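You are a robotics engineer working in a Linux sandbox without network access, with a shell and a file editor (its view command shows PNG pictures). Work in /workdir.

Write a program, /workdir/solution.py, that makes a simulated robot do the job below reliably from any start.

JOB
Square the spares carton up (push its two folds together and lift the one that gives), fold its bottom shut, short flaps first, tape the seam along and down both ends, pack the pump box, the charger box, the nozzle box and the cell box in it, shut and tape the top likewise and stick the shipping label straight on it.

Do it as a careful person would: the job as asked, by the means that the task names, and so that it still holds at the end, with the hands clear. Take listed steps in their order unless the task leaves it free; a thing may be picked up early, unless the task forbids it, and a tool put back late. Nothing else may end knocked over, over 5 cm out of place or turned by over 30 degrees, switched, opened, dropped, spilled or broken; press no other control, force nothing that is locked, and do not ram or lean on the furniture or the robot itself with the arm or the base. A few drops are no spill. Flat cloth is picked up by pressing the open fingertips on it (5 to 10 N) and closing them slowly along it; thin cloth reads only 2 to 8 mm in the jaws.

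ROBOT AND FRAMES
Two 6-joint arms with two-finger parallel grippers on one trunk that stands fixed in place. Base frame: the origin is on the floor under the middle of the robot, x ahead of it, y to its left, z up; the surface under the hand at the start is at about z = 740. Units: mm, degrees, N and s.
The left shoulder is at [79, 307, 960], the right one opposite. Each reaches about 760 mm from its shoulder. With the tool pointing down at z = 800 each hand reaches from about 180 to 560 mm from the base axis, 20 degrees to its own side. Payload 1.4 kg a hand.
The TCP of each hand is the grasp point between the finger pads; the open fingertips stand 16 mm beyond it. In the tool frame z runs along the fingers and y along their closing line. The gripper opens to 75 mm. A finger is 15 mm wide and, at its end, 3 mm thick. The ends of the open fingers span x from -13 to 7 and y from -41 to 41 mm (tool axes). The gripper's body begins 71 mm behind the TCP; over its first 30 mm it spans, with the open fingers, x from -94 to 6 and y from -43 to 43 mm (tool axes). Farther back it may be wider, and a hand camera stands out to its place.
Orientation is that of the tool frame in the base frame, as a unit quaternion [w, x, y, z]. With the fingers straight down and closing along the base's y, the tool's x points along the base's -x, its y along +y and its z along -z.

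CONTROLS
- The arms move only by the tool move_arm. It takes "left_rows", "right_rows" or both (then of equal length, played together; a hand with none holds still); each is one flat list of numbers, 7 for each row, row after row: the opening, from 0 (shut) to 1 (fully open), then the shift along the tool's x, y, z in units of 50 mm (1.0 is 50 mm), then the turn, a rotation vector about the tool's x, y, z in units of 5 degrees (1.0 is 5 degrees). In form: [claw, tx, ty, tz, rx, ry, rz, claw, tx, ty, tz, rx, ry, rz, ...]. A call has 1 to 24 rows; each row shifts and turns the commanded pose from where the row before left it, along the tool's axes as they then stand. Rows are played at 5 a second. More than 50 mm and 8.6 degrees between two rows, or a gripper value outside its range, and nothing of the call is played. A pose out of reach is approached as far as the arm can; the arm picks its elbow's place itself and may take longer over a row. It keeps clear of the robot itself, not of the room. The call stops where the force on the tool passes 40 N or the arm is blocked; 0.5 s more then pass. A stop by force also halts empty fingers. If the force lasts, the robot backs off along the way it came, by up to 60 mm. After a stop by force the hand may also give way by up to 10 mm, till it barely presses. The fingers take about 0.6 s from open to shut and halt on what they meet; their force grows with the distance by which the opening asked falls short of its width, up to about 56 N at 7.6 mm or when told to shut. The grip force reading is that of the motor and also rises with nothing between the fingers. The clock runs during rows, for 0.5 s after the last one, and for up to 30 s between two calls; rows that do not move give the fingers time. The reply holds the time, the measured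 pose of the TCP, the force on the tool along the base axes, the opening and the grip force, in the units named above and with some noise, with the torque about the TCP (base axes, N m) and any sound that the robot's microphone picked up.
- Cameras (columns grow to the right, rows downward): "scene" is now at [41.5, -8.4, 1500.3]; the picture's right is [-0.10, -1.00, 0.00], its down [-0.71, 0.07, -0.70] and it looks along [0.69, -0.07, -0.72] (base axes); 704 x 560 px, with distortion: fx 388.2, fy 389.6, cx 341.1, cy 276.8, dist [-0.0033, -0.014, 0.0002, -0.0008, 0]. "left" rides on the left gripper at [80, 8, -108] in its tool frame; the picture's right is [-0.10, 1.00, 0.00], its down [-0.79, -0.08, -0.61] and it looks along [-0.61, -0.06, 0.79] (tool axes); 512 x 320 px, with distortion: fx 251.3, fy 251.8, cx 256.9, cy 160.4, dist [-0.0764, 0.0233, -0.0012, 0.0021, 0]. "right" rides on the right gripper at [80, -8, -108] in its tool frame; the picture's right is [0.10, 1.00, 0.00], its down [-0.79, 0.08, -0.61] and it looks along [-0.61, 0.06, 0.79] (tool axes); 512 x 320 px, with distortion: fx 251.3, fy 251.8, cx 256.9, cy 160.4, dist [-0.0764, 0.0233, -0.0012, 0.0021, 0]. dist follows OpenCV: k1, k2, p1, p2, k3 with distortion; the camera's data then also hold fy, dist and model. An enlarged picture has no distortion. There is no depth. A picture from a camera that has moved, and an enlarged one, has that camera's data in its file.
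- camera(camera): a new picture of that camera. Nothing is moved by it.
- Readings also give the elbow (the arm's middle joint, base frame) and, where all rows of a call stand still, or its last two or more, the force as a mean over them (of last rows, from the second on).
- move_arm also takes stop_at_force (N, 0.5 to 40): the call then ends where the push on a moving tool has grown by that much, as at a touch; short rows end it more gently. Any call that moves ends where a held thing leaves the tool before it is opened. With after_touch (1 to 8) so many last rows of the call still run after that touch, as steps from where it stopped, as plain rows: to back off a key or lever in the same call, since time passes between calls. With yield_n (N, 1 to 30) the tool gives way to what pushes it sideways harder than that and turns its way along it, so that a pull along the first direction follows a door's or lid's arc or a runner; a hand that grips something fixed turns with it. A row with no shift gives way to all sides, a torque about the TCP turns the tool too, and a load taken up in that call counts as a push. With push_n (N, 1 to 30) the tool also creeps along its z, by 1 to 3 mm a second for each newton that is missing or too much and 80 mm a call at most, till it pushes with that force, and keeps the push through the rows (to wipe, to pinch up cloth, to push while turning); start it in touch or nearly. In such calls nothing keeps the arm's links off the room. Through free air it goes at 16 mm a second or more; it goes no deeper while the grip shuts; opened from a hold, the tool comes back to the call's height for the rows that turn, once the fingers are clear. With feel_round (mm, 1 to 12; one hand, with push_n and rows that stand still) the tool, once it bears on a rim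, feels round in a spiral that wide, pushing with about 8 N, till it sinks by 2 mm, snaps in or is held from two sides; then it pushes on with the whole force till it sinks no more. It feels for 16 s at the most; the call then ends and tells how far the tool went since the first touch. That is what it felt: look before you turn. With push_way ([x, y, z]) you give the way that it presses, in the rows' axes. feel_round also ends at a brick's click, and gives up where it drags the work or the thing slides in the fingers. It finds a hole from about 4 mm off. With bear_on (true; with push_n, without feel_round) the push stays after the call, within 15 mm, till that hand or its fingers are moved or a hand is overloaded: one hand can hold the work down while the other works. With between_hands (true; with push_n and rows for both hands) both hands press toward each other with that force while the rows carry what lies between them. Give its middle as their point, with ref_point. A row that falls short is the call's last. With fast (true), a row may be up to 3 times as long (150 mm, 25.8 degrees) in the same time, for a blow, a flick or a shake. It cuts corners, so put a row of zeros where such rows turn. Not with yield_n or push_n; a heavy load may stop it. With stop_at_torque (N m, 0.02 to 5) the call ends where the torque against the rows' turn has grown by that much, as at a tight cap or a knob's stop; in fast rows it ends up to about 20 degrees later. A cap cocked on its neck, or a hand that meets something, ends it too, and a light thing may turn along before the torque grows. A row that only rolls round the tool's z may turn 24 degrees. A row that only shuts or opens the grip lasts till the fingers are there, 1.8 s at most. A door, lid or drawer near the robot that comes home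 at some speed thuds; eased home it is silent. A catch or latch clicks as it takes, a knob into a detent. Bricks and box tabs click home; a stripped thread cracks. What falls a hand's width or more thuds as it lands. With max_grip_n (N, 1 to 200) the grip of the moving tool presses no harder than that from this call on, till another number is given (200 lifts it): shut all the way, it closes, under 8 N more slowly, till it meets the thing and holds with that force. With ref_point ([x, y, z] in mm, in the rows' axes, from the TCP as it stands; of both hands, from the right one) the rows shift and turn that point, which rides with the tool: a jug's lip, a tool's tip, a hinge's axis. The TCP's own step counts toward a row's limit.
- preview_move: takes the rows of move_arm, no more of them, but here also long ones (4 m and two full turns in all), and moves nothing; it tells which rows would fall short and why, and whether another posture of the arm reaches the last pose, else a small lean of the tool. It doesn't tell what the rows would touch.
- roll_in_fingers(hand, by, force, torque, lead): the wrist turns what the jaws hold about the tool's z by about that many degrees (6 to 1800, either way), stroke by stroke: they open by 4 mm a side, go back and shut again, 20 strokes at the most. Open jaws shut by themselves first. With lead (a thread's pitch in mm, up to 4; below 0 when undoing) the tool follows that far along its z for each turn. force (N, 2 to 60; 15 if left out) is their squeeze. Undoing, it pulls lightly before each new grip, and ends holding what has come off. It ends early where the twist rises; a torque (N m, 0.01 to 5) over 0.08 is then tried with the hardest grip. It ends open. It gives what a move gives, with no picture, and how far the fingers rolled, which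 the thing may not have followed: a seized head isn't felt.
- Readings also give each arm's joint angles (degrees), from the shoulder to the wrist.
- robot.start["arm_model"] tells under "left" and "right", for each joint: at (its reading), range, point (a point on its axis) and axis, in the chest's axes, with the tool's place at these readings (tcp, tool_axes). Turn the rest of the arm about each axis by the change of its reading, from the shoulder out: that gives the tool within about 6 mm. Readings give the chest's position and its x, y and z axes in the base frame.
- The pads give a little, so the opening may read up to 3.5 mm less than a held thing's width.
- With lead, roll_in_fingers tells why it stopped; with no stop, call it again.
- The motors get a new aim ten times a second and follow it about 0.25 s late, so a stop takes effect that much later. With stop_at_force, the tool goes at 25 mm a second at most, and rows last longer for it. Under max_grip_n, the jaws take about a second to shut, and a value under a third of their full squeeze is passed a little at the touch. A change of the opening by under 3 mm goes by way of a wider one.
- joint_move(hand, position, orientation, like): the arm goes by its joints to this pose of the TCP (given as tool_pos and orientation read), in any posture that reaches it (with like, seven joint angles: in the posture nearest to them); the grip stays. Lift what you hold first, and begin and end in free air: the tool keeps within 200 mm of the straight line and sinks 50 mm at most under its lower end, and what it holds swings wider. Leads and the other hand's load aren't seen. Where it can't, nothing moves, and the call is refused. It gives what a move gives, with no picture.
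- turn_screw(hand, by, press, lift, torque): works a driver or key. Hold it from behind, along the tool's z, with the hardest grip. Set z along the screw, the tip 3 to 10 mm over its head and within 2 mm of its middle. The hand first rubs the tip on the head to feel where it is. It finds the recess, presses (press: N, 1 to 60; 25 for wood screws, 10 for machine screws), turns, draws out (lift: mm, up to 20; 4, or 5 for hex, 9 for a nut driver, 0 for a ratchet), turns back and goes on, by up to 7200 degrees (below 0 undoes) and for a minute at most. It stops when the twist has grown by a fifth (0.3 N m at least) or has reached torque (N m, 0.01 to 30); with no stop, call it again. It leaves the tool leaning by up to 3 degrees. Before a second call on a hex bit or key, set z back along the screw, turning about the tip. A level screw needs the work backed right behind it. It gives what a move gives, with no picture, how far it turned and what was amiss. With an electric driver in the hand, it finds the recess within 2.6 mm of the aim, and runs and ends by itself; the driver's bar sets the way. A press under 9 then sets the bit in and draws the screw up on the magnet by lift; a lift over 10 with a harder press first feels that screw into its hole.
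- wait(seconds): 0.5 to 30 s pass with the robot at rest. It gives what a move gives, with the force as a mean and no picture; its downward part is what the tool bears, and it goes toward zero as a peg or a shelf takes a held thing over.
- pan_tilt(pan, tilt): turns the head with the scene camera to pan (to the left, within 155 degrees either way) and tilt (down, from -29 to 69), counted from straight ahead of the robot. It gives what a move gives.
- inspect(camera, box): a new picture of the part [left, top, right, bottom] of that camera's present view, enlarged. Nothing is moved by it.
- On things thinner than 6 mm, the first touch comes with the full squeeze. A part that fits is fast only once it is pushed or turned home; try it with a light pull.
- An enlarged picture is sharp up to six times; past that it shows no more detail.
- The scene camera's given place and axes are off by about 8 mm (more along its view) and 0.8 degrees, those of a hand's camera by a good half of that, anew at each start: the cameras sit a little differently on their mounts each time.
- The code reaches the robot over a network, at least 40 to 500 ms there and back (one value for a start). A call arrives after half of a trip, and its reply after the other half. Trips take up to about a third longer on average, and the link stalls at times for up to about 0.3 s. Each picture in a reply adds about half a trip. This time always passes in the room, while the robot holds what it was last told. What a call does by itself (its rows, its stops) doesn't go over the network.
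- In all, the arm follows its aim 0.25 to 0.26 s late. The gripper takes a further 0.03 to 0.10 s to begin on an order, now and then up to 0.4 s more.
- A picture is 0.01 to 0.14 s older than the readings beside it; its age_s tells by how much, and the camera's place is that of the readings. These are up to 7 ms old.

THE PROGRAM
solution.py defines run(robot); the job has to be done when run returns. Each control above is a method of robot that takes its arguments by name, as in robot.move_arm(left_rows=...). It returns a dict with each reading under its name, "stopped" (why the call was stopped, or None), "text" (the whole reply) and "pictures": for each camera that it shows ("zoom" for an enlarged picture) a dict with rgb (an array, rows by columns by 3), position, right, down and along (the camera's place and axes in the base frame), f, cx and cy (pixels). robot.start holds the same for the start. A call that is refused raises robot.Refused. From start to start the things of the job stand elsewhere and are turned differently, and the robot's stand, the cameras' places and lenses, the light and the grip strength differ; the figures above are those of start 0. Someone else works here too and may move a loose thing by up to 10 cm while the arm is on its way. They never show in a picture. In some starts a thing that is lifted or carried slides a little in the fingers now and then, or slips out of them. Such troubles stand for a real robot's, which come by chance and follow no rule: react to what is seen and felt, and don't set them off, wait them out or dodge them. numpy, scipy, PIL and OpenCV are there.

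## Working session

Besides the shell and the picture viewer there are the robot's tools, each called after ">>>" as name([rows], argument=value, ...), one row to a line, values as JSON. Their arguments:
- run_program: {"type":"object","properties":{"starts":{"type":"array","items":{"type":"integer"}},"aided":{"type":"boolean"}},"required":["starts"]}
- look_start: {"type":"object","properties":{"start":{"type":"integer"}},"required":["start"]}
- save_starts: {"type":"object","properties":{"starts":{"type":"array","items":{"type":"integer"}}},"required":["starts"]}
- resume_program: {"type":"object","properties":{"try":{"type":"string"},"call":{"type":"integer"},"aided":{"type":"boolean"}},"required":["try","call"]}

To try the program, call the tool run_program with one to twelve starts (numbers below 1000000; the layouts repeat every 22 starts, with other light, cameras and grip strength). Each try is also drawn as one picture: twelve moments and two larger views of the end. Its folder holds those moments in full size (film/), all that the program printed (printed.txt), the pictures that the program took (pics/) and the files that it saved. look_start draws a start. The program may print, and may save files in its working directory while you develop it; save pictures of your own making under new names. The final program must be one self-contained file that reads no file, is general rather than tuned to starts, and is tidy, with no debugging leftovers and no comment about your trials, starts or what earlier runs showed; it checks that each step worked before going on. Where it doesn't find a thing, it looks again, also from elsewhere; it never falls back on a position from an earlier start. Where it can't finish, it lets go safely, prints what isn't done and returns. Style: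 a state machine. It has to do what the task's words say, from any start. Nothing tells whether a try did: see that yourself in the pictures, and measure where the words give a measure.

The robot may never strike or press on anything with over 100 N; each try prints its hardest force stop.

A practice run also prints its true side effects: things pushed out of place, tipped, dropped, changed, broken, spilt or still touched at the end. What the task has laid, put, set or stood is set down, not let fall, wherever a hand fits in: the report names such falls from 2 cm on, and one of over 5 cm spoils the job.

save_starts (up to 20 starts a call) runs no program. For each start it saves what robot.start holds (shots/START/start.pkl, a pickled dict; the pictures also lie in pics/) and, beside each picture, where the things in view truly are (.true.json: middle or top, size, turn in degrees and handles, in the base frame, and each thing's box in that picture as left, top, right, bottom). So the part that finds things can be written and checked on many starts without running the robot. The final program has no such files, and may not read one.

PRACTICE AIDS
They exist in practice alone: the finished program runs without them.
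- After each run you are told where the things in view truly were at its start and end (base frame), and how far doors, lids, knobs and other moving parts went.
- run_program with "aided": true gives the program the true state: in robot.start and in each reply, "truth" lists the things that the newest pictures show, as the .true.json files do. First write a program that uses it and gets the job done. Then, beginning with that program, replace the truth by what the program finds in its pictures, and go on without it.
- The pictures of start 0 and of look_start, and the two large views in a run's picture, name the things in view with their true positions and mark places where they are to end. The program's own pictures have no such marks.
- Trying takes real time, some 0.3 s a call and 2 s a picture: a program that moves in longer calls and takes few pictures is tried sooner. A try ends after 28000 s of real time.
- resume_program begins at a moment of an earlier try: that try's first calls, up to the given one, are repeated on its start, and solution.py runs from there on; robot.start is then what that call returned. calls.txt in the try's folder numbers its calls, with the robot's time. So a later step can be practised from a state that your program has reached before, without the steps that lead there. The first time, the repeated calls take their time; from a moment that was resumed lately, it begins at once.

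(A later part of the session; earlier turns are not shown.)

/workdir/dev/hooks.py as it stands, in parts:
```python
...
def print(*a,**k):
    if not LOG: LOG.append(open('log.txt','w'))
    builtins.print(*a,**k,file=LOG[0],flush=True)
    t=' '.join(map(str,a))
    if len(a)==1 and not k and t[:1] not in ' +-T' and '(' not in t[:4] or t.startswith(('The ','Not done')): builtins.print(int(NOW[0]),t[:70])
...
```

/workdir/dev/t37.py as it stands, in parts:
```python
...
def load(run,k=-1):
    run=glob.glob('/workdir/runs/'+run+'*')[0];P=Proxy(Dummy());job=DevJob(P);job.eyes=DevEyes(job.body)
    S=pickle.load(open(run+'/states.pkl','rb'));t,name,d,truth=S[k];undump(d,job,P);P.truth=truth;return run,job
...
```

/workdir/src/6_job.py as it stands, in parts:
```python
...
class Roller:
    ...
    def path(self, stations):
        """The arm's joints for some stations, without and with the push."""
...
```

>>> run_program(starts=[228,229,239,224,225,240,236,222], aided=true)

```text
start 228: the program ran to its end; ended at 2571 s after 1298 calls; force stops 0; side effects: none; picture: runs/101_start228/film.png
truly, at the start (base frame, mm): spares carton middle [404.0, -274.0, 742.0], turned -86.0 degrees; pump box middle [347.0, -13.0, 757.0], turned 74.0 degrees; spares carton inside top [360.0, -278.0, 828.0], turned -86.0 degrees; charger box middle [539.0, -60.0, 757.0], turned -71.0 degrees; nozzle box middle [573.0, 29.0, 754.0], turned 173.0 degrees; cell box middle [432.0, -56.0, 751.0], turned 47.0 degrees; shipping label middle [731.0, 32.0, 815.0], turned -89.0 degrees; folded teal t-shirt middle [357.0, 296.0, 769.0], turned -89.0 degrees; folded teal t-shirt middle [365.0, 287.0, 749.0], turned -91.0 degrees; spares carton left bottom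 flap middle [312.0, -246.0, 749.0], turned to 0.0 degrees (shut 90.0, open 0.0); spares carton front bottom flap middle [311.0, -282.0, 742.0], turned to 0.0 degrees (shut 90.0, open 0.0); spares carton left wall middle [401.0, -239.0, 749.0], turned to 2.0 degrees (shut 90.0, open 0.0); spares carton back bottom flap middle [324.0, -451.0, 752.0], turned to 0.0 degrees (shut 90.0, open 0.0); spares carton left top flap middle [491.0, -232.0, 749.0], turned to 0.0 degrees (shut 90.0, open 0.0); spares carton front top flap middle [498.0, -267.0, 742.0], turned to 0.0 degrees (shut 90.0, open 0.0); spares carton back wall middle [417.0, -444.0, 752.0], turned to 178.0 degrees (shut 90.0, open 0.0)
truly, at the end (base frame, mm): spares carton middle [521.0, -214.0, 792.0], turned -57.0 degrees; pump box middle [501.0, -224.0, 764.0], turned 122.0 degrees; charger box middle [395.0, -290.0, 764.0], turned 122.0 degrees; nozzle box middle [451.0, -257.0, 758.0], turned -58.0 degrees; cell box middle [451.0, -256.0, 783.0], turned 126.0 degrees; shipping label middle [731.0, 32.0, 815.0], turned -89.0 degrees; red tape gun middle [456.0, -641.0, 769.0], turned 30.0 degrees; spares carton back top flap middle [390.0, -293.0, 881.0], turned to 28.7 degrees (shut 90.0, open 0.0)
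truly, parts that move: spares carton left bottom flap turns from 90 (shut) to 0 (open) degrees: 0 at the start, 0 to 157.6 on the way, 89.7 at the end; spares carton front bottom flap turns from 90 (shut) to 0 (open) degrees: 0 at the start, -2.1 to 90.3 on the way, 89.8 at the end; spares carton left wall turns from 90 (shut) to 0 (open) degrees: 2 at the start, 2 to 135 on the way, 91.5 at the end; spares carton back bottom flap turns from 90 (shut) to 0 (open) degrees: 0 at the start, -1.9 to 90.3 on the way, 89.8 at the end; spares carton left top flap turns from 90 (shut) to 0 (open) degrees: 0 at the start, 0 to 151.7 on the way, 87.7 at the end; spares carton front top flap turns from 90 (shut) to 0 (open) degrees: 0 at the start, -1.2 to 77 on the way, 39.6 at the end; spares carton back wall turns from 90 (shut) to 0 (open) degrees: 178 at the start, 45 to 178 on the way, 88.5 at the end; spares carton back top flap turns from 90 (shut) to 0 (open) degrees: 0 at the start, -1.1 to 52.7 on the way, 28.7 at the end
2353 fold_long: stopped in row 14 (left hand): the arm was blocked (hand on
2402 fold_long: the carton is not to be seen
2439 fold_long: the carton is not to be seen
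2474 fold_long: the carton is not to be seen
2507 fold_long: the carton is not to be seen
2537 fold_long: the carton is not to be seen
2567 fold_long: the carton is not to be seen
2567 HALT

start 229: the program ran to its end; ended at 1607 s after 824 calls; force stops 0; side effects: sp gun is still touched; picture: runs/101_start229/film.png
truly, at the start (base frame, mm): pump box middle [515.0, -22.0, 757.0], turned -8.0 degrees; spares carton inside top [454.0, -201.0, 828.0], turned -95.0 degrees; charger box middle [648.0, -14.0, 757.0], turned 31.0 degrees; nozzle box middle [414.0, 59.0, 754.0], turned -49.0 degrees; cell box middle [587.0, 92.0, 751.0], turned -128.0 degrees; shipping label middle [773.0, 66.0, 815.0], turned -94.0 degrees; folded teal t-shirt middle [407.0, 346.0, 769.0], turned -89.0 degrees; folded teal t-shirt middle [415.0, 337.0, 749.0], turned -91.0 degrees; spares carton left bottom flap middle [412.0, -162.0, 749.0], turned to 0.0 degrees (shut 90.0, open 0.0); spares carton front bottom flap middle [405.0, -197.0, 742.0], turned to 0.0 degrees (shut 90.0, open 0.0); spares carton left wall middle [502.0, -170.0, 749.0], turned to 2.0 degrees (shut 90.0, open 0.0); spares carton back bottom flap middle [390.0, -366.0, 752.0], turned to 0.0 degrees (shut 90.0, open 0.0); spares carton back wall middle [484.0, -374.0, 752.0], turned to 178.0 degrees (shut 90.0, open 0.0); spares carton left top flap middle [591.0, -178.0, 749.0], turned to 0.0 degrees (shut 90.0, open 0.0); spares carton front top flap middle [592.0, -213.0, 742.0], turned to 0.0 degrees (shut 90.0, open 0.0); spares carton back top flap middle [577.0, -383.0, 752.0], turned to 0.0 degrees (shut 90.0, open 0.0)
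truly, at the end (base frame, mm): spares carton middle [407.0, -235.0, 876.0], turned -56.0 degrees; pump box middle [459.0, -13.0, 757.0], turned -8.0 degrees; spares carton inside top [479.0, -187.0, 921.0], turned -56.0 degrees; charger box middle [648.0, -14.0, 757.0], turned 31.0 degrees; nozzle box middle [414.0, 59.0, 754.0], turned -49.0 degrees; cell box middle [587.0, 92.0, 751.0], turned -128.0 degrees; shipping label middle [773.0, 66.0, 815.0], turned -94.0 degrees; spares carton left bottom flap middle [436.0, -122.0, 922.0], turned to 92.0 degrees (shut 90.0, open 0.0); red tape gun middle [538.0, -273.0, 1083.0], turned -16.0 degrees; spares carton left wall middle [412.0, -86.0, 876.0], turned to 90.0 degrees (shut 90.0, open 0.0); spares carton front bottom flap middle [443.0, -211.0, 927.0], turned to 90.4 degrees (shut 90.0, open 0.0); spares carton back bottom flap middle [516.0, -163.0, 927.0], turned to 90.4 degrees (shut 90.0, open 0.0); spares carton back wall middle [552.0, -139.0, 876.0], turned to 90.0 degrees (shut 90.0, open 0.0); spares carton right bottom flap middle [523.0, -252.0, 922.0], turned to 91.9 degrees (shut 90.0, open 0.0); spares carton left top flap middle [412.0, -86.0, 787.0], turned to -0.0 degrees (shut 90.0, open 0.0); spares carton front top flap middle [407.0, -236.0, 783.0], turned to -0.7 degrees (shut 90.0, open 0.0)
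truly, parts that move: spares carton left bottom flap turns from 90 (shut) to 0 (open) degrees: 0 at the start, 0 to 155.9 on the way, 92 at the end; spares carton front bottom flap turns from 90 (shut) to 0 (open) degrees: 0 at the start, -0.1 to 90.4 on the way, 90.4 at the end; spares carton left wall turns from 90 (shut) to 0 (open) degrees: 2 at the start, 2 to 135 on the way, 90 at the end; spares carton back bottom flap turns from 90 (shut) to 0 (open) degrees: 0 at the start, 0 to 90.4 on the way, 90.4 at the end; spares carton back wall turns from 90 (shut) to 0 (open) degrees: 178 at the start, 45 to 178 on the way, 90 at the end; spares carton left top flap turns from 90 (shut) to 0 (open) degrees: 0 at the start, 0 to 0 on the way, -0 at the end; spares carton front top flap turns from 90 (shut) to 0 (open) degrees: 0 at the start, -1.4 to 1.2 on the way, -0.7 at the end; spares carton back top flap turns from 90 (shut) to 0 (open) degrees: 0 at the start, 0 to 2.2 on the way, 0.6 at the end
907 tape: no room for the hands
942 the seam is not taped all along
1026 tape: no room for the hands
1061 the seam is not taped all along
1142 tape: no room for the hands
1177 the seam is not taped all along
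1259 tape: no room for the hands
1294 the seam is not taped all along
1374 tape: no room for the hands
1409 the seam is not taped all along
1490 tape: no room for the hands
1525 the seam is not taped all along
1607 tape: no room for the hands
1607 HALT

start 239: the program ran to its end; ended at 1561 s after 807 calls; force stops 3, the hardest at 40 N; side effects: none; picture: runs/101_start239/film.png
truly, at the start (base frame, mm): spares carton middle [425.0, -200.0, 742.0], turned -90.0 degrees; pump box middle [318.0, 107.0, 757.0], turned 148.0 degrees; spares carton inside top [380.0, -200.0, 828.0], turned -90.0 degrees; charger box middle [556.0, -24.0, 757.0], turned -179.0 degrees; nozzle box middle [468.0, -1.0, 754.0], turned -90.0 degrees; cell box middle [390.0, 12.0, 751.0], turned -95.0 degrees; shipping label middle [665.0, 10.0, 815.0], turned -90.0 degrees; folded teal t-shirt middle [307.0, 346.0, 769.0], turned -89.0 degrees; folded teal t-shirt middle [315.0, 337.0, 749.0], turned -91.0 degrees; spares carton front bottom flap middle [331.0, -200.0, 742.0], turned to 0.0 degrees (shut 90.0, open 0.0); spares carton left bottom flap middle [335.0, -165.0, 749.0], turned to 0.0 degrees (shut 90.0, open 0.0); spares carton left wall middle [425.0, -165.0, 749.0], turned to 2.0 degrees (shut 90.0, open 0.0); spares carton back bottom flap middle [331.0, -370.0, 752.0], turned to 0.0 degrees (shut 90.0, open 0.0); spares carton back wall middle [425.0, -370.0, 752.0], turned to 178.0 degrees (shut 90.0, open 0.0); spares carton front top flap middle [519.0, -200.0, 742.0], turned to 0.0 degrees (shut 90.0, open 0.0); spares carton left top flap middle [515.0, -165.0, 749.0], turned to 0.0 degrees (shut 90.0, open 0.0)
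truly, at the end (base frame, mm): spares carton middle [259.0, -191.0, 876.0], turned -74.0 degrees; pump box middle [312.0, 108.0, 757.0], turned 147.0 degrees; spares carton inside top [342.0, -168.0, 921.0], turned -74.0 degrees; charger box middle [557.0, -19.0, 757.0], turned -180.0 degrees; nozzle box middle [551.0, 100.0, 754.0], turned -1.0 degrees; cell box middle [390.0, 12.0, 751.0], turned -95.0 degrees; shipping label middle [665.0, 10.0, 815.0], turned -90.0 degrees; folded teal t-shirt middle [307.0, 346.0, 769.0], turned -89.0 degrees; folded teal t-shirt middle [315.0, 337.0, 749.0], turned -91.0 degrees; spares carton right wall middle [375.0, -281.0, 876.0], turned to 92.1 degrees (shut 90.0, open 0.0); red tape gun middle [510.0, -628.0, 769.0], turned 31.0 degrees; spares carton right bottom flap middle [361.0, -240.0, 923.0], turned to 89.9 degrees (shut 90.0, open 0.0)
truly, parts that move: spares carton front bottom flap turns from 90 (shut) to 0 (open) degrees: 0 at the start, 0 to 90.3 on the way, 90.1 at the end; spares carton left bottom flap turns from 90 (shut) to 0 (open) degrees: 0 at the start, 0 to 157.2 on the way, 93.1 at the end; spares carton left wall turns from 90 (shut) to 0 (open) degrees: 2 at the start, 2 to 135 on the way, 92.1 at the end; spares carton back bottom flap turns from 90 (shut) to 0 (open) degrees: 0 at the start, -0.1 to 90.3 on the way, 90.1 at the end; spares carton back wall turns from 90 (shut) to 0 (open) degrees: 178 at the start, 45 to 178 on the way, 87.9 at the end; spares carton front top flap turns from 90 (shut) to 0 (open) degrees: 0 at the start, -0.1 to 3.8 on the way, 1.1 at the end; spares carton left top flap turns from 90 (shut) to 0 (open) degrees: 0 at the start, 0 to 1.1 on the way, 0.8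 at the end; spares carton back top flap turns from 90 (shut) to 0 (open) degrees: 0 at the start, -1.8 to 1.4 on the way, 0.2 at the end
265 calibrate_on_table: stopped in row 5 (right hand): the force on the to
456 raise_walls: the nozzle is in the way
1560 too many lay_down

start 224: the program ran to its end; ended at 2406 s after 1179 calls; force stops 1, the hardest at 40 N; side effects: none; picture: runs/101_start224/film.png
truly, at the start (base frame, mm): pump box middle [272.0, 39.0, 757.0], turned -68.0 degrees; spares carton inside top [302.0, -169.0, 828.0], turned -79.0 degrees; charger box middle [419.0, 122.0, 757.0], turned -94.0 degrees; nozzle box middle [417.0, 27.0, 754.0], turned 23.0 degrees; cell box middle [304.0, 132.0, 751.0], turned 8.0 degrees; shipping label middle [610.0, 112.0, 815.0], turned -112.0 degrees; folded teal t-shirt middle [257.0, 396.0, 769.0], turned -89.0 degrees; folded teal t-shirt middle [265.0, 387.0, 749.0], turned -91.0 degrees; spares carton left wall middle [339.0, -127.0, 749.0], turned to 2.0 degrees (shut 90.0, open 0.0); spares carton left bottom flap middle [251.0, -143.0, 749.0], turned to 0.0 degrees (shut 90.0, open 0.0); spares carton front bottom flap middle [254.0, -178.0, 742.0], turned to 0.0 degrees (shut 90.0, open 0.0); spares carton left top flap middle [428.0, -110.0, 749.0], turned to 0.0 degrees (shut 90.0, open 0.0); spares carton front top flap middle [438.0, -144.0, 742.0], turned to 0.0 degrees (shut 90.0, open 0.0); spares carton back wall middle [377.0, -328.0, 752.0], turned to 178.0 degrees (shut 90.0, open 0.0); spares carton back bottom flap middle [285.0, -345.0, 752.0], turned to 0.0 degrees (shut 90.0, open 0.0); spares carton back top flap middle [469.0, -311.0, 752.0],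 turned to 0.0 degrees (shut 90.0, open 0.0)
truly, at the end (base frame, mm): spares carton middle [263.0, -212.0, 876.0], turned -61.0 degrees; pump box middle [272.0, 39.0, 757.0], turned -68.0 degrees; spares carton inside top [339.0, -170.0, 921.0], turned -61.0 degrees; charger box middle [419.0, 122.0, 757.0], turned -94.0 degrees; nozzle box middle [512.0, 171.0, 754.0], turned 1.0 degrees; cell box middle [304.0, 132.0, 751.0], turned 8.0 degrees; shipping label middle [610.0, 112.0, 815.0], turned -112.0 degrees; folded teal t-shirt middle [257.0, 396.0, 769.0], turned -89.0 degrees; folded teal t-shirt middle [265.0, 387.0, 749.0], turned -91.0 degrees; red tape gun middle [443.0, -572.0, 769.0], turned 30.0 degrees
truly, parts that move: spares carton left wall turns from 90 (shut) to 0 (open) degrees: 2 at the start, 2 to 135 on the way, 91.2 at the end; spares carton left bottom flap turns from 90 (shut) to 0 (open) degrees: 0 at the start, 0 to 154.1 on the way, 92.1 at the end; spares carton front bottom flap turns from 90 (shut) to 0 (open) degrees: 0 at the start, 0 to 90.4 on the way, 90.2 at the end; spares carton left top flap turns from 90 (shut) to 0 (open) degrees: 0 at the start, 0 to 0.9 on the way, 0.4 at the end; spares carton front top flap turns from 90 (shut) to 0 (open) degrees: 0 at the start, -0.1 to 4.4 on the way, 1.2 at the end; spares carton back wall turns from 90 (shut) to 0 (open) degrees: 178 at the start, 45 to 178 on the way, 88.8 at the end; spares carton back bottom flap turns from 90 (shut) to 0 (open) degrees: 0 at the start, 0 to 90.4 on the way, 90.3 at the end; spares carton back top flap turns from 90 (shut) to 0 (open) degrees: 0 at the start, -2.6 to 1.5 on the way, -0 at the end
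261 pop_open: the gun is in the way
353 raise_walls: the nozzle is in the way
1020 the seam is not taped all along
1186 the seam is not taped all along
1354 the seam is not taped all along
1523 the seam is not taped all along
1558 tape: the gun has slid in the hand
1583 the seam is not taped all along
1749 the seam is not taped all along
1917 the seam is not taped all along
2083 the seam is not taped all along
2239 the seam is not taped all along
2405 the seam is not taped all along
2405 too many fold_long

start 225: the program ran to its end; ended at 2606 s after 1106 calls; force stops 0; side effects: none; picture: runs/101_start225/film.png
truly, at the start (base frame, mm): spares carton middle [476.0, -155.0, 742.0], turned -78.0 degrees; pump box middle [446.0, 77.0, 757.0], turned -155.0 degrees; spares carton inside top [433.0, -165.0, 828.0], turned -78.0 degrees; charger box middle [613.0, 42.0, 757.0], turned -143.0 degrees; nozzle box middle [620.0, 143.0, 754.0], turned -100.0 degrees; cell box middle [541.0, 159.0, 751.0], turned -22.0 degrees; shipping label middle [789.0, 113.0, 815.0], turned -88.0 degrees; spares carton left bottom flap middle [381.0, -140.0, 749.0], turned to 0.0 degrees (shut 90.0, open 0.0); spares carton front bottom flap middle [385.0, -175.0, 742.0], turned to 0.0 degrees (shut 90.0, open 0.0); spares carton left wall middle [469.0, -121.0, 749.0], turned to 2.0 degrees (shut 90.0, open 0.0); spares carton back bottom flap middle [421.0, -341.0, 752.0], turned to 0.0 degrees (shut 90.0, open 0.0); folded teal t-shirt middle [407.0, 396.0, 769.0], turned -89.0 degrees; folded teal t-shirt middle [415.0, 387.0, 749.0], turned -91.0 degrees; spares carton left top flap middle [557.0, -101.0, 749.0], turned to 0.0 degrees (shut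 90.0, open 0.0); spares carton back wall middle [513.0, -321.0, 752.0], turned to 178.0 degrees (shut 90.0, open 0.0); spares carton front top flap middle [568.0, -135.0, 742.0], turned to 0.0 degrees (shut 90.0, open 0.0)
truly, at the end (base frame, mm): spares carton middle [510.0, -107.0, 792.0], turned -50.0 degrees; pump box middle [494.0, -121.0, 764.0], turned 129.0 degrees; spares carton inside top [443.0, -163.0, 748.0], turned -50.0 degrees; charger box middle [396.0, -202.0, 764.0], turned 128.0 degrees; nozzle box middle [446.0, -159.0, 757.0], turned -50.0 degrees; cell box middle [446.0, -160.0, 782.0], turned -51.0 degrees; shipping label middle [479.0, -140.0, 845.0], turned -141.0 degrees; folded teal t-shirt middle [407.0, 396.0, 769.0], turned -89.0 degrees; folded teal t-shirt middle [415.0, 387.0, 749.0], turned -91.0 degrees
truly, parts that move: spares carton left bottom flap turns from 90 (shut) to 0 (open) degrees: 0 at the start, 0 to 152.8 on the way, 89.7 at the end; spares carton front bottom flap turns from 90 (shut) to 0 (open) degrees: 0 at the start, 0 to 90.3 on the way, 89.9 at the end; spares carton left wall turns from 90 (shut) to 0 (open) degrees: 2 at the start, 2 to 135 on the way, 89.9 at the end; spares carton back bottom flap turns from 90 (shut) to 0 (open) degrees: 0 at the start, 0 to 90.3 on the way, 89.9 at the end; spares carton left top flap turns from 90 (shut) to 0 (open) degrees: 0 at the start, 0 to 153.7 on the way, 92.8 at the end; spares carton back wall turns from 90 (shut) to 0 (open) degrees: 178 at the start, 45 to 178 on the way, 90.1 at the end; spares carton front top flap turns from 90 (shut) to 0 (open) degrees: 0 at the start, -2.1 to 90.4 on the way, 90.4 at the end; spares carton back top flap turns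 from 90 (shut) to 0 (open) degrees: 0 at the start, -1.7 to 90.5 on the way, 89.9 at the end
2602 The job is done.

start 240: the program ran to its end; ended at 2132 s after 1128 calls; force stops 0; side effects: none; picture: runs/101_start240/film.png
truly, at the start (base frame, mm): spares carton middle [476.0, -236.0, 742.0], turned -88.0 degrees; pump box middle [367.0, -11.0, 757.0], turned -69.0 degrees; spares carton inside top [432.0, -238.0, 828.0], turned -88.0 degrees; charger box middle [395.0, 98.0, 757.0], turned -12.0 degrees; nozzle box middle [549.0, 91.0, 754.0], turned 108.0 degrees; cell box middle [529.0, -37.0, 751.0], turned -131.0 degrees; shipping label middle [654.0, 93.0, 815.0], turned -99.0 degrees; folded teal t-shirt middle [357.0, 346.0, 769.0], turned -89.0 degrees; spares carton left bottom flap middle [385.0, -205.0, 749.0], turned to 0.0 degrees (shut 90.0, open 0.0); spares carton front bottom flap middle [383.0, -240.0, 742.0], turned to 0.0 degrees (shut 90.0, open 0.0); folded teal t-shirt middle [365.0, 337.0, 749.0], turned -91.0 degrees; spares carton left wall middle [475.0, -201.0, 749.0], turned to 2.0 degrees (shut 90.0, open 0.0); spares carton back bottom flap middle [390.0, -410.0, 752.0], turned to 0.0 degrees (shut 90.0, open 0.0); spares carton back wall middle [484.0, -406.0, 752.0], turned to 178.0 degrees (shut 90.0, open 0.0); spares carton left top flap middle [565.0, -198.0, 749.0], turned to 0.0 degrees (shut 90.0, open 0.0); spares carton front top flap middle [570.0, -232.0, 742.0], turned to 0.0 degrees (shut 90.0, open 0.0)
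truly, at the end (base frame, mm): spares carton middle [491.0, -178.0, 792.0], turned -58.0 degrees; pump box middle [473.0, -187.0, 764.0], turned -58.0 degrees; charger box middle [370.0, -256.0, 764.0], turned -57.0 degrees; nozzle box middle [422.0, -221.0, 757.0], turned 122.0 degrees; cell box middle [422.0, -221.0, 782.0], turned 122.0 degrees; shipping label middle [456.0, -207.0, 845.0], turned -148.0 degrees; folded teal t-shirt middle [357.0, 346.0, 769.0], turned -89.0 degrees; folded teal t-shirt middle [365.0, 337.0, 749.0], turned -91.0 degrees; red tape gun middle [508.0, -596.0, 769.0], turned 10.0 degrees
truly, parts that move: spares carton left bottom flap turns from 90 (shut) to 0 (open) degrees: 0 at the start, 0 to 155.3 on the way, 89.7 at the end; spares carton front bottom flap turns from 90 (shut) to 0 (open) degrees: 0 at the start, -1.9 to 90.3 on the way, 90 at the end; spares carton left wall turns from 90 (shut) to 0 (open) degrees: 2 at the start, 2 to 135 on the way, 91.5 at the end; spares carton back bottom flap turns from 90 (shut) to 0 (open) degrees: 0 at the start, -1.7 to 90.4 on the way, 90 at the end; spares carton back wall turns from 90 (shut) to 0 (open) degrees: 178 at the start, 45 to 178 on the way, 88.5 at the end; spares carton left top flap turns from 90 (shut) to 0 (open) degrees: 0 at the start, 0 to 150.8 on the way, 90 at the end; spares carton front top flap turns from 90 (shut) to 0 (open) degrees: 0 at the start, -0.1 to 90.3 on the way, 90.2 at the end; spares carton back top flap turns from 90 (shut) to 0 (open) degrees: 0 at the start, -1.2 to 90.3 on the way, 89.8 at the end
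279 pop_open: the gun is in the way
1053 stand: the charger is in the way
2130 The job is done.

start 236: the program ran to its end; ended at 2557 s after 1165 calls; force stops 0; side effects: none; picture: runs/101_start236/film.png
truly, at the start (base frame, mm): pump box middle [369.0, 65.0, 757.0], turned 38.0 degrees; spares carton inside top [430.0, -200.0, 828.0], turned -90.0 degrees; charger box middle [505.0, 108.0, 757.0], turned 38.0 degrees; nozzle box middle [580.0, -51.0, 754.0], turned 1.0 degrees; cell box middle [604.0, 51.0, 751.0], turned -140.0 degrees; shipping label middle [715.0, 10.0, 815.0], turned -90.0 degrees; folded teal t-shirt middle [357.0, 346.0, 769.0], turned -89.0 degrees; folded teal t-shirt middle [365.0, 337.0, 749.0], turned -91.0 degrees; spares carton front bottom flap middle [381.0, -200.0, 742.0], turned to 0.0 degrees (shut 90.0, open 0.0); spares carton left bottom flap middle [385.0, -165.0, 749.0], turned to 0.0 degrees (shut 90.0, open 0.0); spares carton back bottom flap middle [381.0, -370.0, 752.0], turned to 0.0 degrees (shut 90.0, open 0.0); spares carton left wall middle [475.0, -165.0, 749.0], turned to 2.0 degrees (shut 90.0, open 0.0); spares carton back wall middle [475.0, -370.0, 752.0], turned to 178.0 degrees (shut 90.0, open 0.0); spares carton left top flap middle [565.0, -165.0, 749.0], turned to 0.0 degrees (shut 90.0, open 0.0); spares carton front top flap middle [569.0, -200.0, 742.0], turned to 0.0 degrees (shut 90.0, open 0.0); spares carton back top flap middle [569.0, -370.0, 752.0], turned to 0.0 degrees (shut 90.0, open 0.0)
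truly, at the end (base frame, mm): spares carton middle [500.0, -121.0, 792.0], turned -55.0 degrees; pump box middle [482.0, -133.0, 764.0], turned -57.0 degrees; charger box middle [378.0, -201.0, 764.0], turned -56.0 degrees; nozzle box middle [433.0, -166.0, 757.0], turned -56.0 degrees; cell box middle [432.0, -165.0, 782.0], turned 123.0 degrees; shipping label middle [467.0, -147.0, 845.0], turned -142.0 degrees; folded teal t-shirt middle [357.0, 346.0, 769.0], turned -89.0 degrees; folded teal t-shirt middle [365.0, 337.0, 749.0], turned -91.0 degrees
truly, parts that move: spares carton front bottom flap turns from 90 (shut) to 0 (open) degrees: 0 at the start, 0 to 90.3 on the way, 90 at the end; spares carton left bottom flap turns from 90 (shut) to 0 (open) degrees: 0 at the start, 0 to 153 on the way, 89.7 at the end; spares carton back bottom flap turns from 90 (shut) to 0 (open) degrees: 0 at the start, 0 to 90.3 on the way, 90 at the end; spares carton left wall turns from 90 (shut) to 0 (open) degrees: 2 at the start, 2 to 135 on the way, 91.5 at the end; spares carton back wall turns from 90 (shut) to 0 (open) degrees: 178 at the start, 45 to 178 on the way, 88.5 at the end; spares carton left top flap turns from 90 (shut) to 0 (open) degrees: 0 at the start, 0 to 153.7 on the way, 91.5 at the end; spares carton front top flap turns from 90 (shut) to 0 (open) degrees: 0 at the start, -1.9 to 90.4 on the way, 90.3 at the end; spares carton back top flap turns from 90 (shut) to 0 (open) degrees: 0 at the start, 0 to 90.4 on the way, 89.8 at the end
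1190 stand: the pump is in the way
2169 tape: a pose was out of reach
2212 the seam is not taped all along
2554 The job is done.

start 222: the program ran to its end; ended at 883 s after 584 calls; force stops 0; side effects: none; picture: runs/101_start222/film.png
truly, at the start (base frame, mm): spares carton middle [475.0, -200.0, 742.0], turned -90.0 degrees; pump box middle [365.0, 12.0, 757.0], turned -88.0 degrees; spares carton inside top [430.0, -200.0, 828.0], turned -90.0 degrees; charger box middle [526.0, -37.0, 757.0], turned -163.0 degrees; nozzle box middle [481.0, 88.0, 754.0], turned 75.0 degrees; cell box middle [428.0, -34.0, 751.0], turned -80.0 degrees; shipping label middle [715.0, 10.0, 815.0], turned -90.0 degrees; folded teal t-shirt middle [357.0, 346.0, 769.0], turned -89.0 degrees; spares carton front bottom flap middle [381.0, -200.0, 742.0], turned to 0.0 degrees (shut 90.0, open 0.0); spares carton left bottom flap middle [385.0, -165.0, 749.0], turned to 0.0 degrees (shut 90.0, open 0.0); folded teal t-shirt middle [365.0, 337.0, 749.0], turned -91.0 degrees; spares carton back bottom flap middle [381.0, -370.0, 752.0], turned to 0.0 degrees (shut 90.0, open 0.0); spares carton left wall middle [475.0, -165.0, 749.0], turned to 2.0 degrees (shut 90.0, open 0.0); spares carton back wall middle [475.0, -370.0, 752.0], turned to 178.0 degrees (shut 90.0, open 0.0); spares carton front top flap middle [569.0, -200.0, 742.0], turned to 0.0 degrees (shut 90.0, open 0.0); spares carton left top flap middle [565.0, -165.0, 749.0], turned to 0.0 degrees (shut 90.0, open 0.0)
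truly, at the end (base frame, mm): spares carton middle [379.0, -260.0, 876.0], turned -34.0 degrees; pump box middle [375.0, 108.0, 757.0], turned 29.0 degrees; spares carton inside top [428.0, -188.0, 921.0], turned -34.0 degrees; charger box middle [528.0, -31.0, 757.0], turned -170.0 degrees; nozzle box middle [481.0, 88.0, 754.0], turned 75.0 degrees; cell box middle [613.0, 119.0, 751.0], turned -1.0 degrees; shipping label middle [715.0, 10.0, 815.0], turned -90.0 degrees; folded teal t-shirt middle [357.0, 346.0, 769.0], turned -89.0 degrees; folded teal t-shirt middle [365.0, 337.0, 749.0], turned -91.0 degrees
truly, parts that move: spares carton front bottom flap turns from 90 (shut) to 0 (open) degrees: 0 at the start, -1.8 to 0.1 on the way, -0.4 at the end; spares carton left bottom flap turns from 90 (shut) to 0 (open) degrees: 0 at the start, 0 to 4.1 on the way, 1.4 at the end; spares carton back bottom flap turns from 90 (shut) to 0 (open) degrees: 0 at the start, -2.4 to 0.6 on the way, -1.3 at the end; spares carton left wall turns from 90 (shut) to 0 (open) degrees: 2 at the start, 2 to 135 on the way, 53.9 at the end; spares carton back wall turns from 90 (shut) to 0 (open) degrees: 178 at the start, 45 to 178 on the way, 126.1 at the end; spares carton front top flap turns from 90 (shut) to 0 (open) degrees: 0 at the start, -1.8 to 0.2 on the way, -0.4 at the end; spares carton left top flap turns from 90 (shut) to 0 (open) degrees: 0 at the start, -1.3 to 1.2 on the way, -1.2 at the end; spares carton back top flap turns from 90 (shut) to 0 (open) degrees: 0 at the start, 0 to 0.1 on the way, 0.1 at the end
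263 pop_open: the pump is in the way
369 raise_walls: the pump is in the way
411 raise_walls: the cell is in the way
720 fold_short: the carton is not to be seen
752 fold_short: the carton is not to be seen
778 fold_short: the carton is not to be seen
806 fold_short: the carton is not to be seen
833 fold_short: the carton is not to be seen
859 fold_short: the carton is not to be seen
881 fold_short: the carton is not to be seen
881 HALT
```

```bash
cd /workdir; echo ---222; sed -n '/== square/,$p' runs/101_start222/log.txt | cut -c1-210 | head -60; echo ---239; sed -n '/== check_tape/,$p' runs/101_start239/log.txt | cut -c1-200 | head -30
```

```text
---222
== square 263   see tube [ 476.  -194.4] yaw 0.8 ang 0.0 err [ 1  6  1 -2]
== pop_open 263   plan pop -68 l 0.68 (-42,57)-(-42,57) r 1.56 (58,56)-(58,56)
pop_open: the pump is in the way
  plan ferry l 0.31 (-87,59)-(30,59)
== pop_open 302   plan pop -68 l 0.68 (-42,57)-(-42,57) r 1.56 (58,56)-(58,56)
== square 369 noz(-3 5 -0) cel(-2 5 1)
cha(-2 5 1) pum(-4 6 0)   see tube [ 482.5 -181.5] yaw -1.8 ang 17.8 err [ 1 11  0  0]
== raise_walls 369   plan raise_walls r 0.01 (88,87)-(-91,66) l 5.91 (-116,42)-(-97,27)
raise_walls: the pump is in the way
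  plan ferry l 0.60 (29,59)-(30,59)
== raise_walls 411   plan raise_walls r 0.02 (88,87)-(-91,66) l 4.68 (-106,38)-(-105,21)
raise_walls: the cell is in the way
  plan ferry l 1.13 (-79,59)-(0,59)
== raise_walls 453   plan raise_walls r 0.01 (88,87)-(-91,66) l 1.00 (-45,39)-(-70,27)
== square 515   see tube [ 478.  -290.9] yaw -1.0 ang 56.4 err [0 6 0 1]
== overbend 515   plan overbend l 0.81 (-60,39)-(-59,29) r 0.09 (45,21)-(60,43)
== square 581   see tube [ 480.2 -233.5] yaw -6.5 ang 94.3 err [0 5 1 1]
== stand 581   see tube [ 480.2 -233.7] yaw -6.5 ang 94.4 err [0 4 1 1]
  plan carry l 0.07 (-85,11)-(-93,5) r 0.57 (58,21)-(74,20)
== fold_short 631   missing ['carton']
  see carton [ 438.2 -187.9] yaw -6.3 l 0 r 0 f 0 n 0 err [  9 -10  -8  -1   0  -1   0]
  see carton [ 438.  -187.4] yaw -6.1 l -1 r -12 f 0 n 0 err [  9  -9  -8  -1 -12  -1   0]
  plan fold_pair l 0.13 (-91,7)-(-99,46) r 0.16 (56,27)-(4,79)
== fold_short 697   missing ['carton']
fold_short: the carton is not to be seen
== fold_short 720   missing ['carton']
fold_short: the carton is not to be seen
== fold_short 752   missing ['carton']
fold_short: the carton is not to be seen
== fold_short 778   missing ['carton']
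fold_short: the carton is not to be seen
== fold_short 806   missing ['carton']
fold_short: the carton is not to be seen
== fold_short 833   missing ['carton']
fold_short: the carton is not to be seen
== fold_short 859   missing ['carton']
fold_short: the carton is not to be seen
HALT
---239
== check_tape 1111   see carton [ 386.3 -200. ] yaw 37.4 l 91 r 87 f 90 n 91 err [-13   4  -2  -3  -4  -1   0]
  tape [42.3 40.3 39.7 38.6 45.2]
== lay_down 1111   see carton [ 385.9 -199.4] yaw 37.6 l 90 r 90 f 90 n 90 err [-14   5  -1  -3  -1   0   0]
  plan swivel_carton l 0.04 (-46,19)-(-57,19) r 0.13 (83,34)-(76,34)
== lay_down 1149   missing ['carton']
  see carton [ 342.1 -179.2] yaw 21.4 l 90 r 90 f 90 n 90 err [-13   4  -2  -3   0   0   0]
  see carton [ 342.3 -178.4] yaw 21.3 l 90 r 90 f 90 n 90 err [-13   5  -2  -3   0   0   0]
  plan swivel_carton l 0.02 (-60,19)-(-60,19) r 0.07 (82,34)-(82,34)
== lay_down 1187   missing ['carton']
  see carton [ 340.4 -177.6] yaw 20.7 l 90 r 90 f 90 n 90 err [-13   5  -1  -3   0   0   0]
  see carton [ 340.5 -177.4] yaw 20.7 l 90 r 90 f 90 n 90 err [-13   5  -1  -3   0   0   0]
  plan swivel_carton l 0.02 (-60,19)-(-60,19) r 0.06 (75,34)-(75,34)
== lay_down 1223   missing ['carton']
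  see carton [ 339.3 -176.3] yaw 20.3 l 90 r 90 f 90 n 90 err [-14   7  -1  -3   0   0   0]
  see carton [ 339.8 -177. ] yaw 20.1 l 90 r 90 f 90 n 90 err [-13   6  -1  -3   0   0   0]
  plan swivel_carton l 0.02 (-71,18)-(-71,18) r 0.06 (75,34)-(75,34)
  !! stop 1260.2 stopped in row 16 (right hand): the arm was blocked; the commanded pose is  [-0.8, 0.4, -0.2] [0.0, 0.7, 0.1]
== lay_down 1261   missing ['carton']
  see carton [ 338.2 -175.4] yaw 19.6 l 90 r 90 f 90 n 90 err [-13   5  -1  -3   0   0   0]
  see carton [ 338.3 -175.3] yaw 19.5 l 90 r 90 f 90 n 90 err [-13   6  -1  -3   0   0   0]
  plan swivel_carton l 0.02 (-71,18)-(-71,18) r 0.06 (75,34)-(75,34)
== lay_down 1297   missing ['carton']
  see carton [ 337.  -174.1] yaw 18.7 l 90 r 90 f 90 n 90 err [-12   5  -1  -3   0   0   0]
  see carton [ 336.7 -174.1] yaw 18.8 l 90 r 90 f 90 n 90 err [-13   5  -1  -3   0   0   0]
  plan swivel_carton l 0.02 (-71,18)-(-71,18) r 0.06 (75,34)-(75,34)
== lay_down 1335   missing ['carton']
  see carton [ 335.3 -172.7] yaw 18.0 l 90 r 90 f 90 n 90 err [-14   6  -1  -3   0   0   0]
  see carton [ 335.8 -173.1] yaw 18.0 l 90 r 90 f 90 n 90 err [-13   6  -1  -3   0   0   0]
  plan swivel_carton l 0.02 (-71,18)-(-71,18) r 0.06 (75,34)-(75,34)
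== lay_down 1372   missing ['carton']
```

View /workdir/runs/101_start222/film.png

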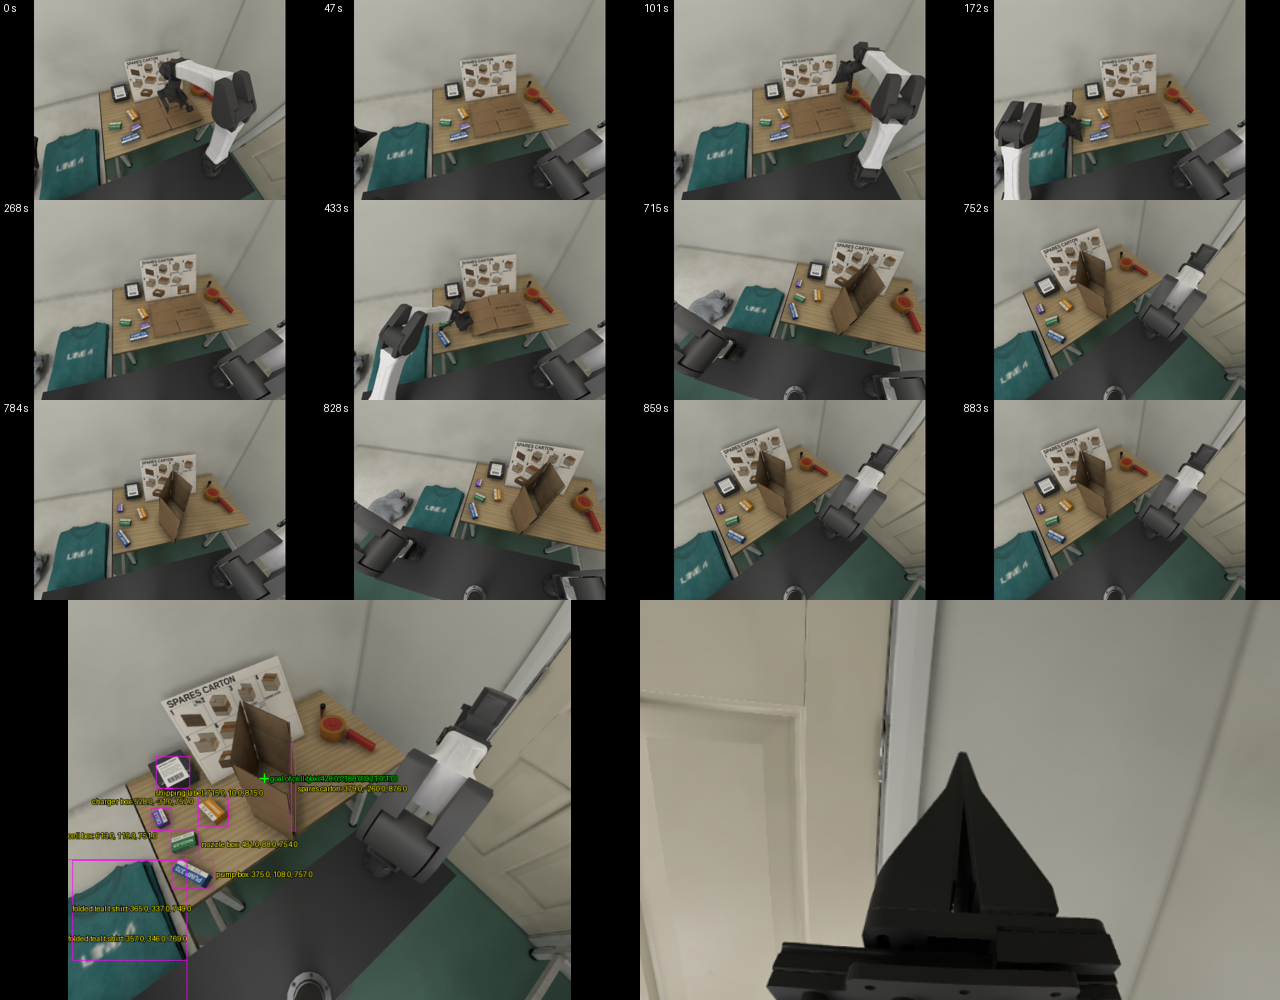

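```bash
cd /workdir; export OMP_NUM_THREADS=1 OPENBLAS_NUM_THREADS=1; awk '$2>578 && $2<700' runs/101_start222/calls.txt | cut -c1-150 | head -50; python - <<'E'
import pickle
sv=pickle.load(open('/workdir/runs/101_start222/states.pkl','rb'))
for t,n,d,tr in sv:
    if n in('stand','fold_short') and t<700:
        print(t,n,d[2]['spot'],[(k[14:],v['centre'],v.get('yaw'),v.get('now')) for k,v in tr.items() if k.startswith('spares') and 'flap' not in k])
E
ls -v runs/101_start222/pics | grep png | tail -150 | head -5; cat dev/mont.py
```

```text
322 581.4 s move_arm
323 581.5 s inspect
324 581.6 s inspect
325 582.6 s inspect
326 582.8 s inspect
327 589.3 s move_arm
328 591.3 s move_arm
329 591.4 s inspect
330 595.7 s move_arm
331 595.7 s inspect
332 598.0 s move_arm
333 599.8 s move_arm
334 601.3 s move_arm
335 603.3 s move_arm
336 605.3 s move_arm
337 607.1 s move_arm
338 608.8 s move_arm
339 610.6 s move_arm
340 612.4 s move_arm
341 614.4 s move_arm
342 615.9 s move_arm
343 617.3 s move_arm
344 618.3 s move_arm
345 620.3 s move_arm
346 625.7 s move_arm
347 626.4 s move_arm
348 631.2 s move_arm
349 631.3 s inspect
350 631.4 s inspect
351 632.8 s inspect
352 640.8 s move_arm
353 641.8 s move_arm
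354 641.8 s inspect
355 646.3 s move_arm
356 646.4 s inspect
357 648.6 s move_arm
358 650.2 s move_arm
359 652.6 s move_arm
360 653.9 s move_arm
361 656.3 s move_arm
362 658.7 s move_arm
363 660.9 s move_arm
364 662.2 s move_arm
365 664.8 s move_arm
366 666.8 s move_arm
367 668.4 s move_arm
368 670.0 s move_arm
369 671.1 s move_arm
370 676.7 s wait
371 682.1 s move_arm
444_zoom.png
445_zoom.png
448_scene.png
449_zoom.png
450_zoom.png
import sys,glob,cv2,numpy as np
def mont(files,out,cols=2,w=704):
    ims=[]
    for f in files:
        im=cv2.imread(f);im=cv2.resize(im,(w,int(im.shape[0]*w/im.shape[1])),interpolation=cv2.INTER_AREA)
        cv2.putText(im,f.split('/')[-1][:-4],(4,16),0,0.55,(0,255,255),2);ims.append(im)
    rows=[]
    for i in range(0,len(ims),cols):
        r=ims[i:i+cols];H=max(a.shape[0] for a in r)
        r=[np.pad(a,((0,H-a.shape[0]),(0,0),(0,0))) for a in r]
        while len(r)<cols:r.append(r[0]*0)
        rows.append(np.hstack(r))
    cv2.imwrite(out,np.vstack(rows))
if __name__=='__main__':
    mont(sys.argv[3:],'/tmp/m.png',int(sys.argv[1]),int(sys.argv[2]))Traceback (most recent call last):
  File "<stdin>", line 5, in <module>
KeyError: 'centre'
```

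```bash
cd /workdir; export OMP_NUM_THREADS=1 OPENBLAS_NUM_THREADS=1; python - <<'E'
import pickle
sv=pickle.load(open('/workdir/runs/101_start222/states.pkl','rb'))
for t,n,d,tr in sv:
    if n in('stand','fold_short') and t<700:
        print(t,n,d[2]['spot'],[(k[14:],v['centre'],v.get('yaw'),v.get('now'),v['at']) for k,v in tr.items() if k.startswith('spares') and 'flap' not in k and 'centre' in v])
E
grep -c "inspect\|camera" runs/101_start222/calls.txt; cat > dev/picsat.py <<'E'
"""picsat.py RUN t0 t1: the pictures of inspect calls between these times"""
import sys,glob,os,re
def pics(run):
    run=sorted(glob.glob('/workdir/runs/'+run+'*'),key=len)[0]
    c=[l.split() for l in open(run+'/calls.txt')];c=[x for x in c if x and x[0].isdigit() and x[3] in('inspect','camera')]
    f=sorted(glob.glob(run+'/pics/*_zoom.png')+glob.glob(run+'/pics/*_scene.png'),key=lambda f:int(os.path.basename(f).split('_')[0]))
    f=f[len(f)-len(c):]
    return [(float(x[1]),g) for x,g in zip(c,f)]
if __name__=='__main__':
    print(*[g for t,g in pics(sys.argv[1]) if float(sys.argv[2])<=t<=float(sys.argv[3])])
E
ls runs/101_start222/pics/*.png | wc -l; python dev/picsat.py 101_start222 581 700
```

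```text
581.4 stand None [('', [480.0, -238.0, 742.0], -97.0, None, 581.4), ('left wall', [495.0, -111.0, 828.0], None, 93.5, 577.6), ('back wall', [481.0, -227.0, 915.0], None, 86.5, 577.6)]
631.2 fold_short [ 420. -170.] [('', [342.0, -181.0, 890.0], -88.0, None, 631.2), ('left wall', [424.0, -67.0, 906.0], None, 83.5, 626.4), ('back wall', [516.0, -193.0, 890.0], None, 96.5, 626.4), ('right wall', [434.0, -308.0, 875.0], None, 83.5, 626.4)]
697.2 fold_short [ 420. -170.] [('', [379.0, -260.0, 876.0], -34.0, None, 697.2), ('left wall', [360.0, -160.0, 876.0], None, 53.9, 693.2), ('back wall', [541.0, -200.0, 876.0], None, 126.1, 693.2), ('right wall', [560.0, -299.0, 876.0], None, 53.9, 693.2)]
285
288
/workdir/runs/101_start222/pics/366_zoom.png /workdir/runs/101_start222/pics/367_zoom.png /workdir/runs/101_start222/pics/368_zoom.png /workdir/runs/101_start222/pics/370_zoom.png /workdir/runs/101_start222/pics/373_zoom.png /workdir/runs/101_start222/pics/375_zoom.png /workdir/runs/101_start222/pics/394_zoom.png /workdir/runs/101_start222/pics/395_zoom.png /workdir/runs/101_start222/pics/396_zoom.png /workdir/runs/101_start222/pics/399_zoom.png /workdir/runs/101_start222/pics/401_zoom.png /workdir/runs/101_start222/pics/425_zoom.png /workdir/runs/101_start222/pics/426_zoom.png /workdir/runs/101_start222/pics/427_zoom.png /workdir/runs/101_start222/pics/428_zoom.png
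```

```bash
cd /workdir; python dev/mont.py 2 640 $(python dev/picsat.py 101_start239 1111 1190 | tr ' ' '\n' | sed -n '1p;3p;7p;8p'); sed -n '/== tape/,/== check_tape/p' runs/101_start239/log.txt | cut -c1-150 | tail -22
```

```text
    roll -15 11 0 0 -8 | 1 -16 9 | F [ 1.3  0.8 -8.2] sh 0 4 -2 | ao 0 12 -1 rip [330.0, -261.0, 876.0] y-5
    roll 20 11 5 0 -8 | -0 26 8 | F [ 0.4  0.5 -7.8] sh 0 4 -3 | ao 0 10 -1 rip [330.0, -260.0, 876.0] y-5
    roll 55 11 15 0 -8 | 1 63 9 | F [-0.4  0.4 -7.2] sh 0 4 -3 | ao -0 8 -1 rip, rip [331.0, -260.0, 876.0] y-5
    roll 85 11 29 0 -8 | 2 98 9 | F [-0.6  0.2 -7.6] sh 0 4 -2 | ao -1 3 -1 rip [331.0, -260.0, 876.0] y-5
    roll 105 11 41 0 -7 | -0 110 10 | F [-1.5  0.9 -6.6] sh 0 4 -2 | ao -1 3 -1 rip [332.0, -259.0, 876.0] y-5
    roll 110 17 45 0 0 | -4 110 15 | F [-0.9  1.1  0.4] sh 0 4 -2 | ao 1 5 -1  [332.0, -259.0, 876.0] y-5
    roll 143 15 50 0 0 | -2 146 12 | F [0.4 0.6 0.7] sh 0 4 -2 | ao 2 5 -0  [332.0, -259.0, 876.0] y-5
    roll 144 -19 53 0 0 | -1 148 -19 | F [1.1 0.7 1.1] sh 0 4 -2 | ao 3 5 -2  [332.0, -259.0, 876.0] y-5
    roll 128 -19 53 -5 0 | -8 131 -22 | F [ 5.7 -5.6  2. ] sh 0 3 -2 | ao 6 5 -1 rip [332.0, -259.0, 876.0] y-5
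    roll 128 -19 53 -5 0 | -1 132 -22 | F [ 3.1 -5.3  1.3] sh 0 4 -2 | ao 7 5 -0  [332.0, -259.0, 876.0] y-5
    roll 128 -34 53 -5 0 | 0 132 -33 | F [ 2.6 -5.1  0.8] sh 0 4 -2 | ao 7 5 -2 rip [332.0, -259.0, 876.0] y-5
    roll 128 -50 53 -5 0 | 1 132 -51 | F [ 2.1 -5.   0.7] sh 0 4 -2 | ao 6 5 -2  [332.0, -259.0, 876.0] y-5
    roll 129 -50 45 -4 0 | 2 132 -54 | F [ 0.1 -3.6 -0.4] sh 0 4 -2 | ao 5 5 -2 rip [332.0, -259.0, 876.0] y-5
    roll 131 -50 35 -3 0 | 4 134 -52 | F [-1.4 -2.  -0.5] sh 0 4 -2 | ao 3 5 -2 snap [332.0, -259.0, 876.0] y-5
    roll 134 -50 25 -2 0 | 7 137 -47 | F [-1.7 -0.9 -0.7] sh 0 4 -2 | ao -0 5 -4  [332.0, -259.0, 876.0] y-5
    roll 150 -44 30 0 0 | -3 155 -51 | F [ 0.8 -0.1 -0.3] sh 0 4 -2 | ao 1 4 -2  [332.0, -259.0, 876.0] y-5
    roll 170 0 30 0 0 | 0 174 -5 | F [-1.1  0.6  0.9] sh 0 4 -2 | ao 1 4 -0  [332.0, -259.0, 876.0] y-5
  !! stop 1064.6 stopped in row 13 (right hand): the arm was blocked; the commanded pose is  [0.9, -0.8, -0.3] [0.1, -0.1, -2.5]
    roll 160 60 20 0 0 | 3 165 59 | F [-1.1  0.6  0.3] sh 0 4 -2 | ao -0 3 -1  [332.0, -259.0, 876.0] y-5
== put_gun_down 1070   !! stop 1087.6 stopped in row 24 (right hand): the arm was blocked; the commanded pose is  [0.1, -0.7, 0.2] [0.6, 0.3, -1.7]
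  !! stop 1094.3 stopped in row 24 (right hand): the arm was blocked; the commanded pose is  [-0.2, 0.7, -0.2] [0.9, -0.7, -2.8]
== check_tape 1111   see carton [ 386.3 -200. ] yaw 37.4 l 91 r 87 f 90 n 91 err [-13   4  -2  -3  -4  -1   0]
```

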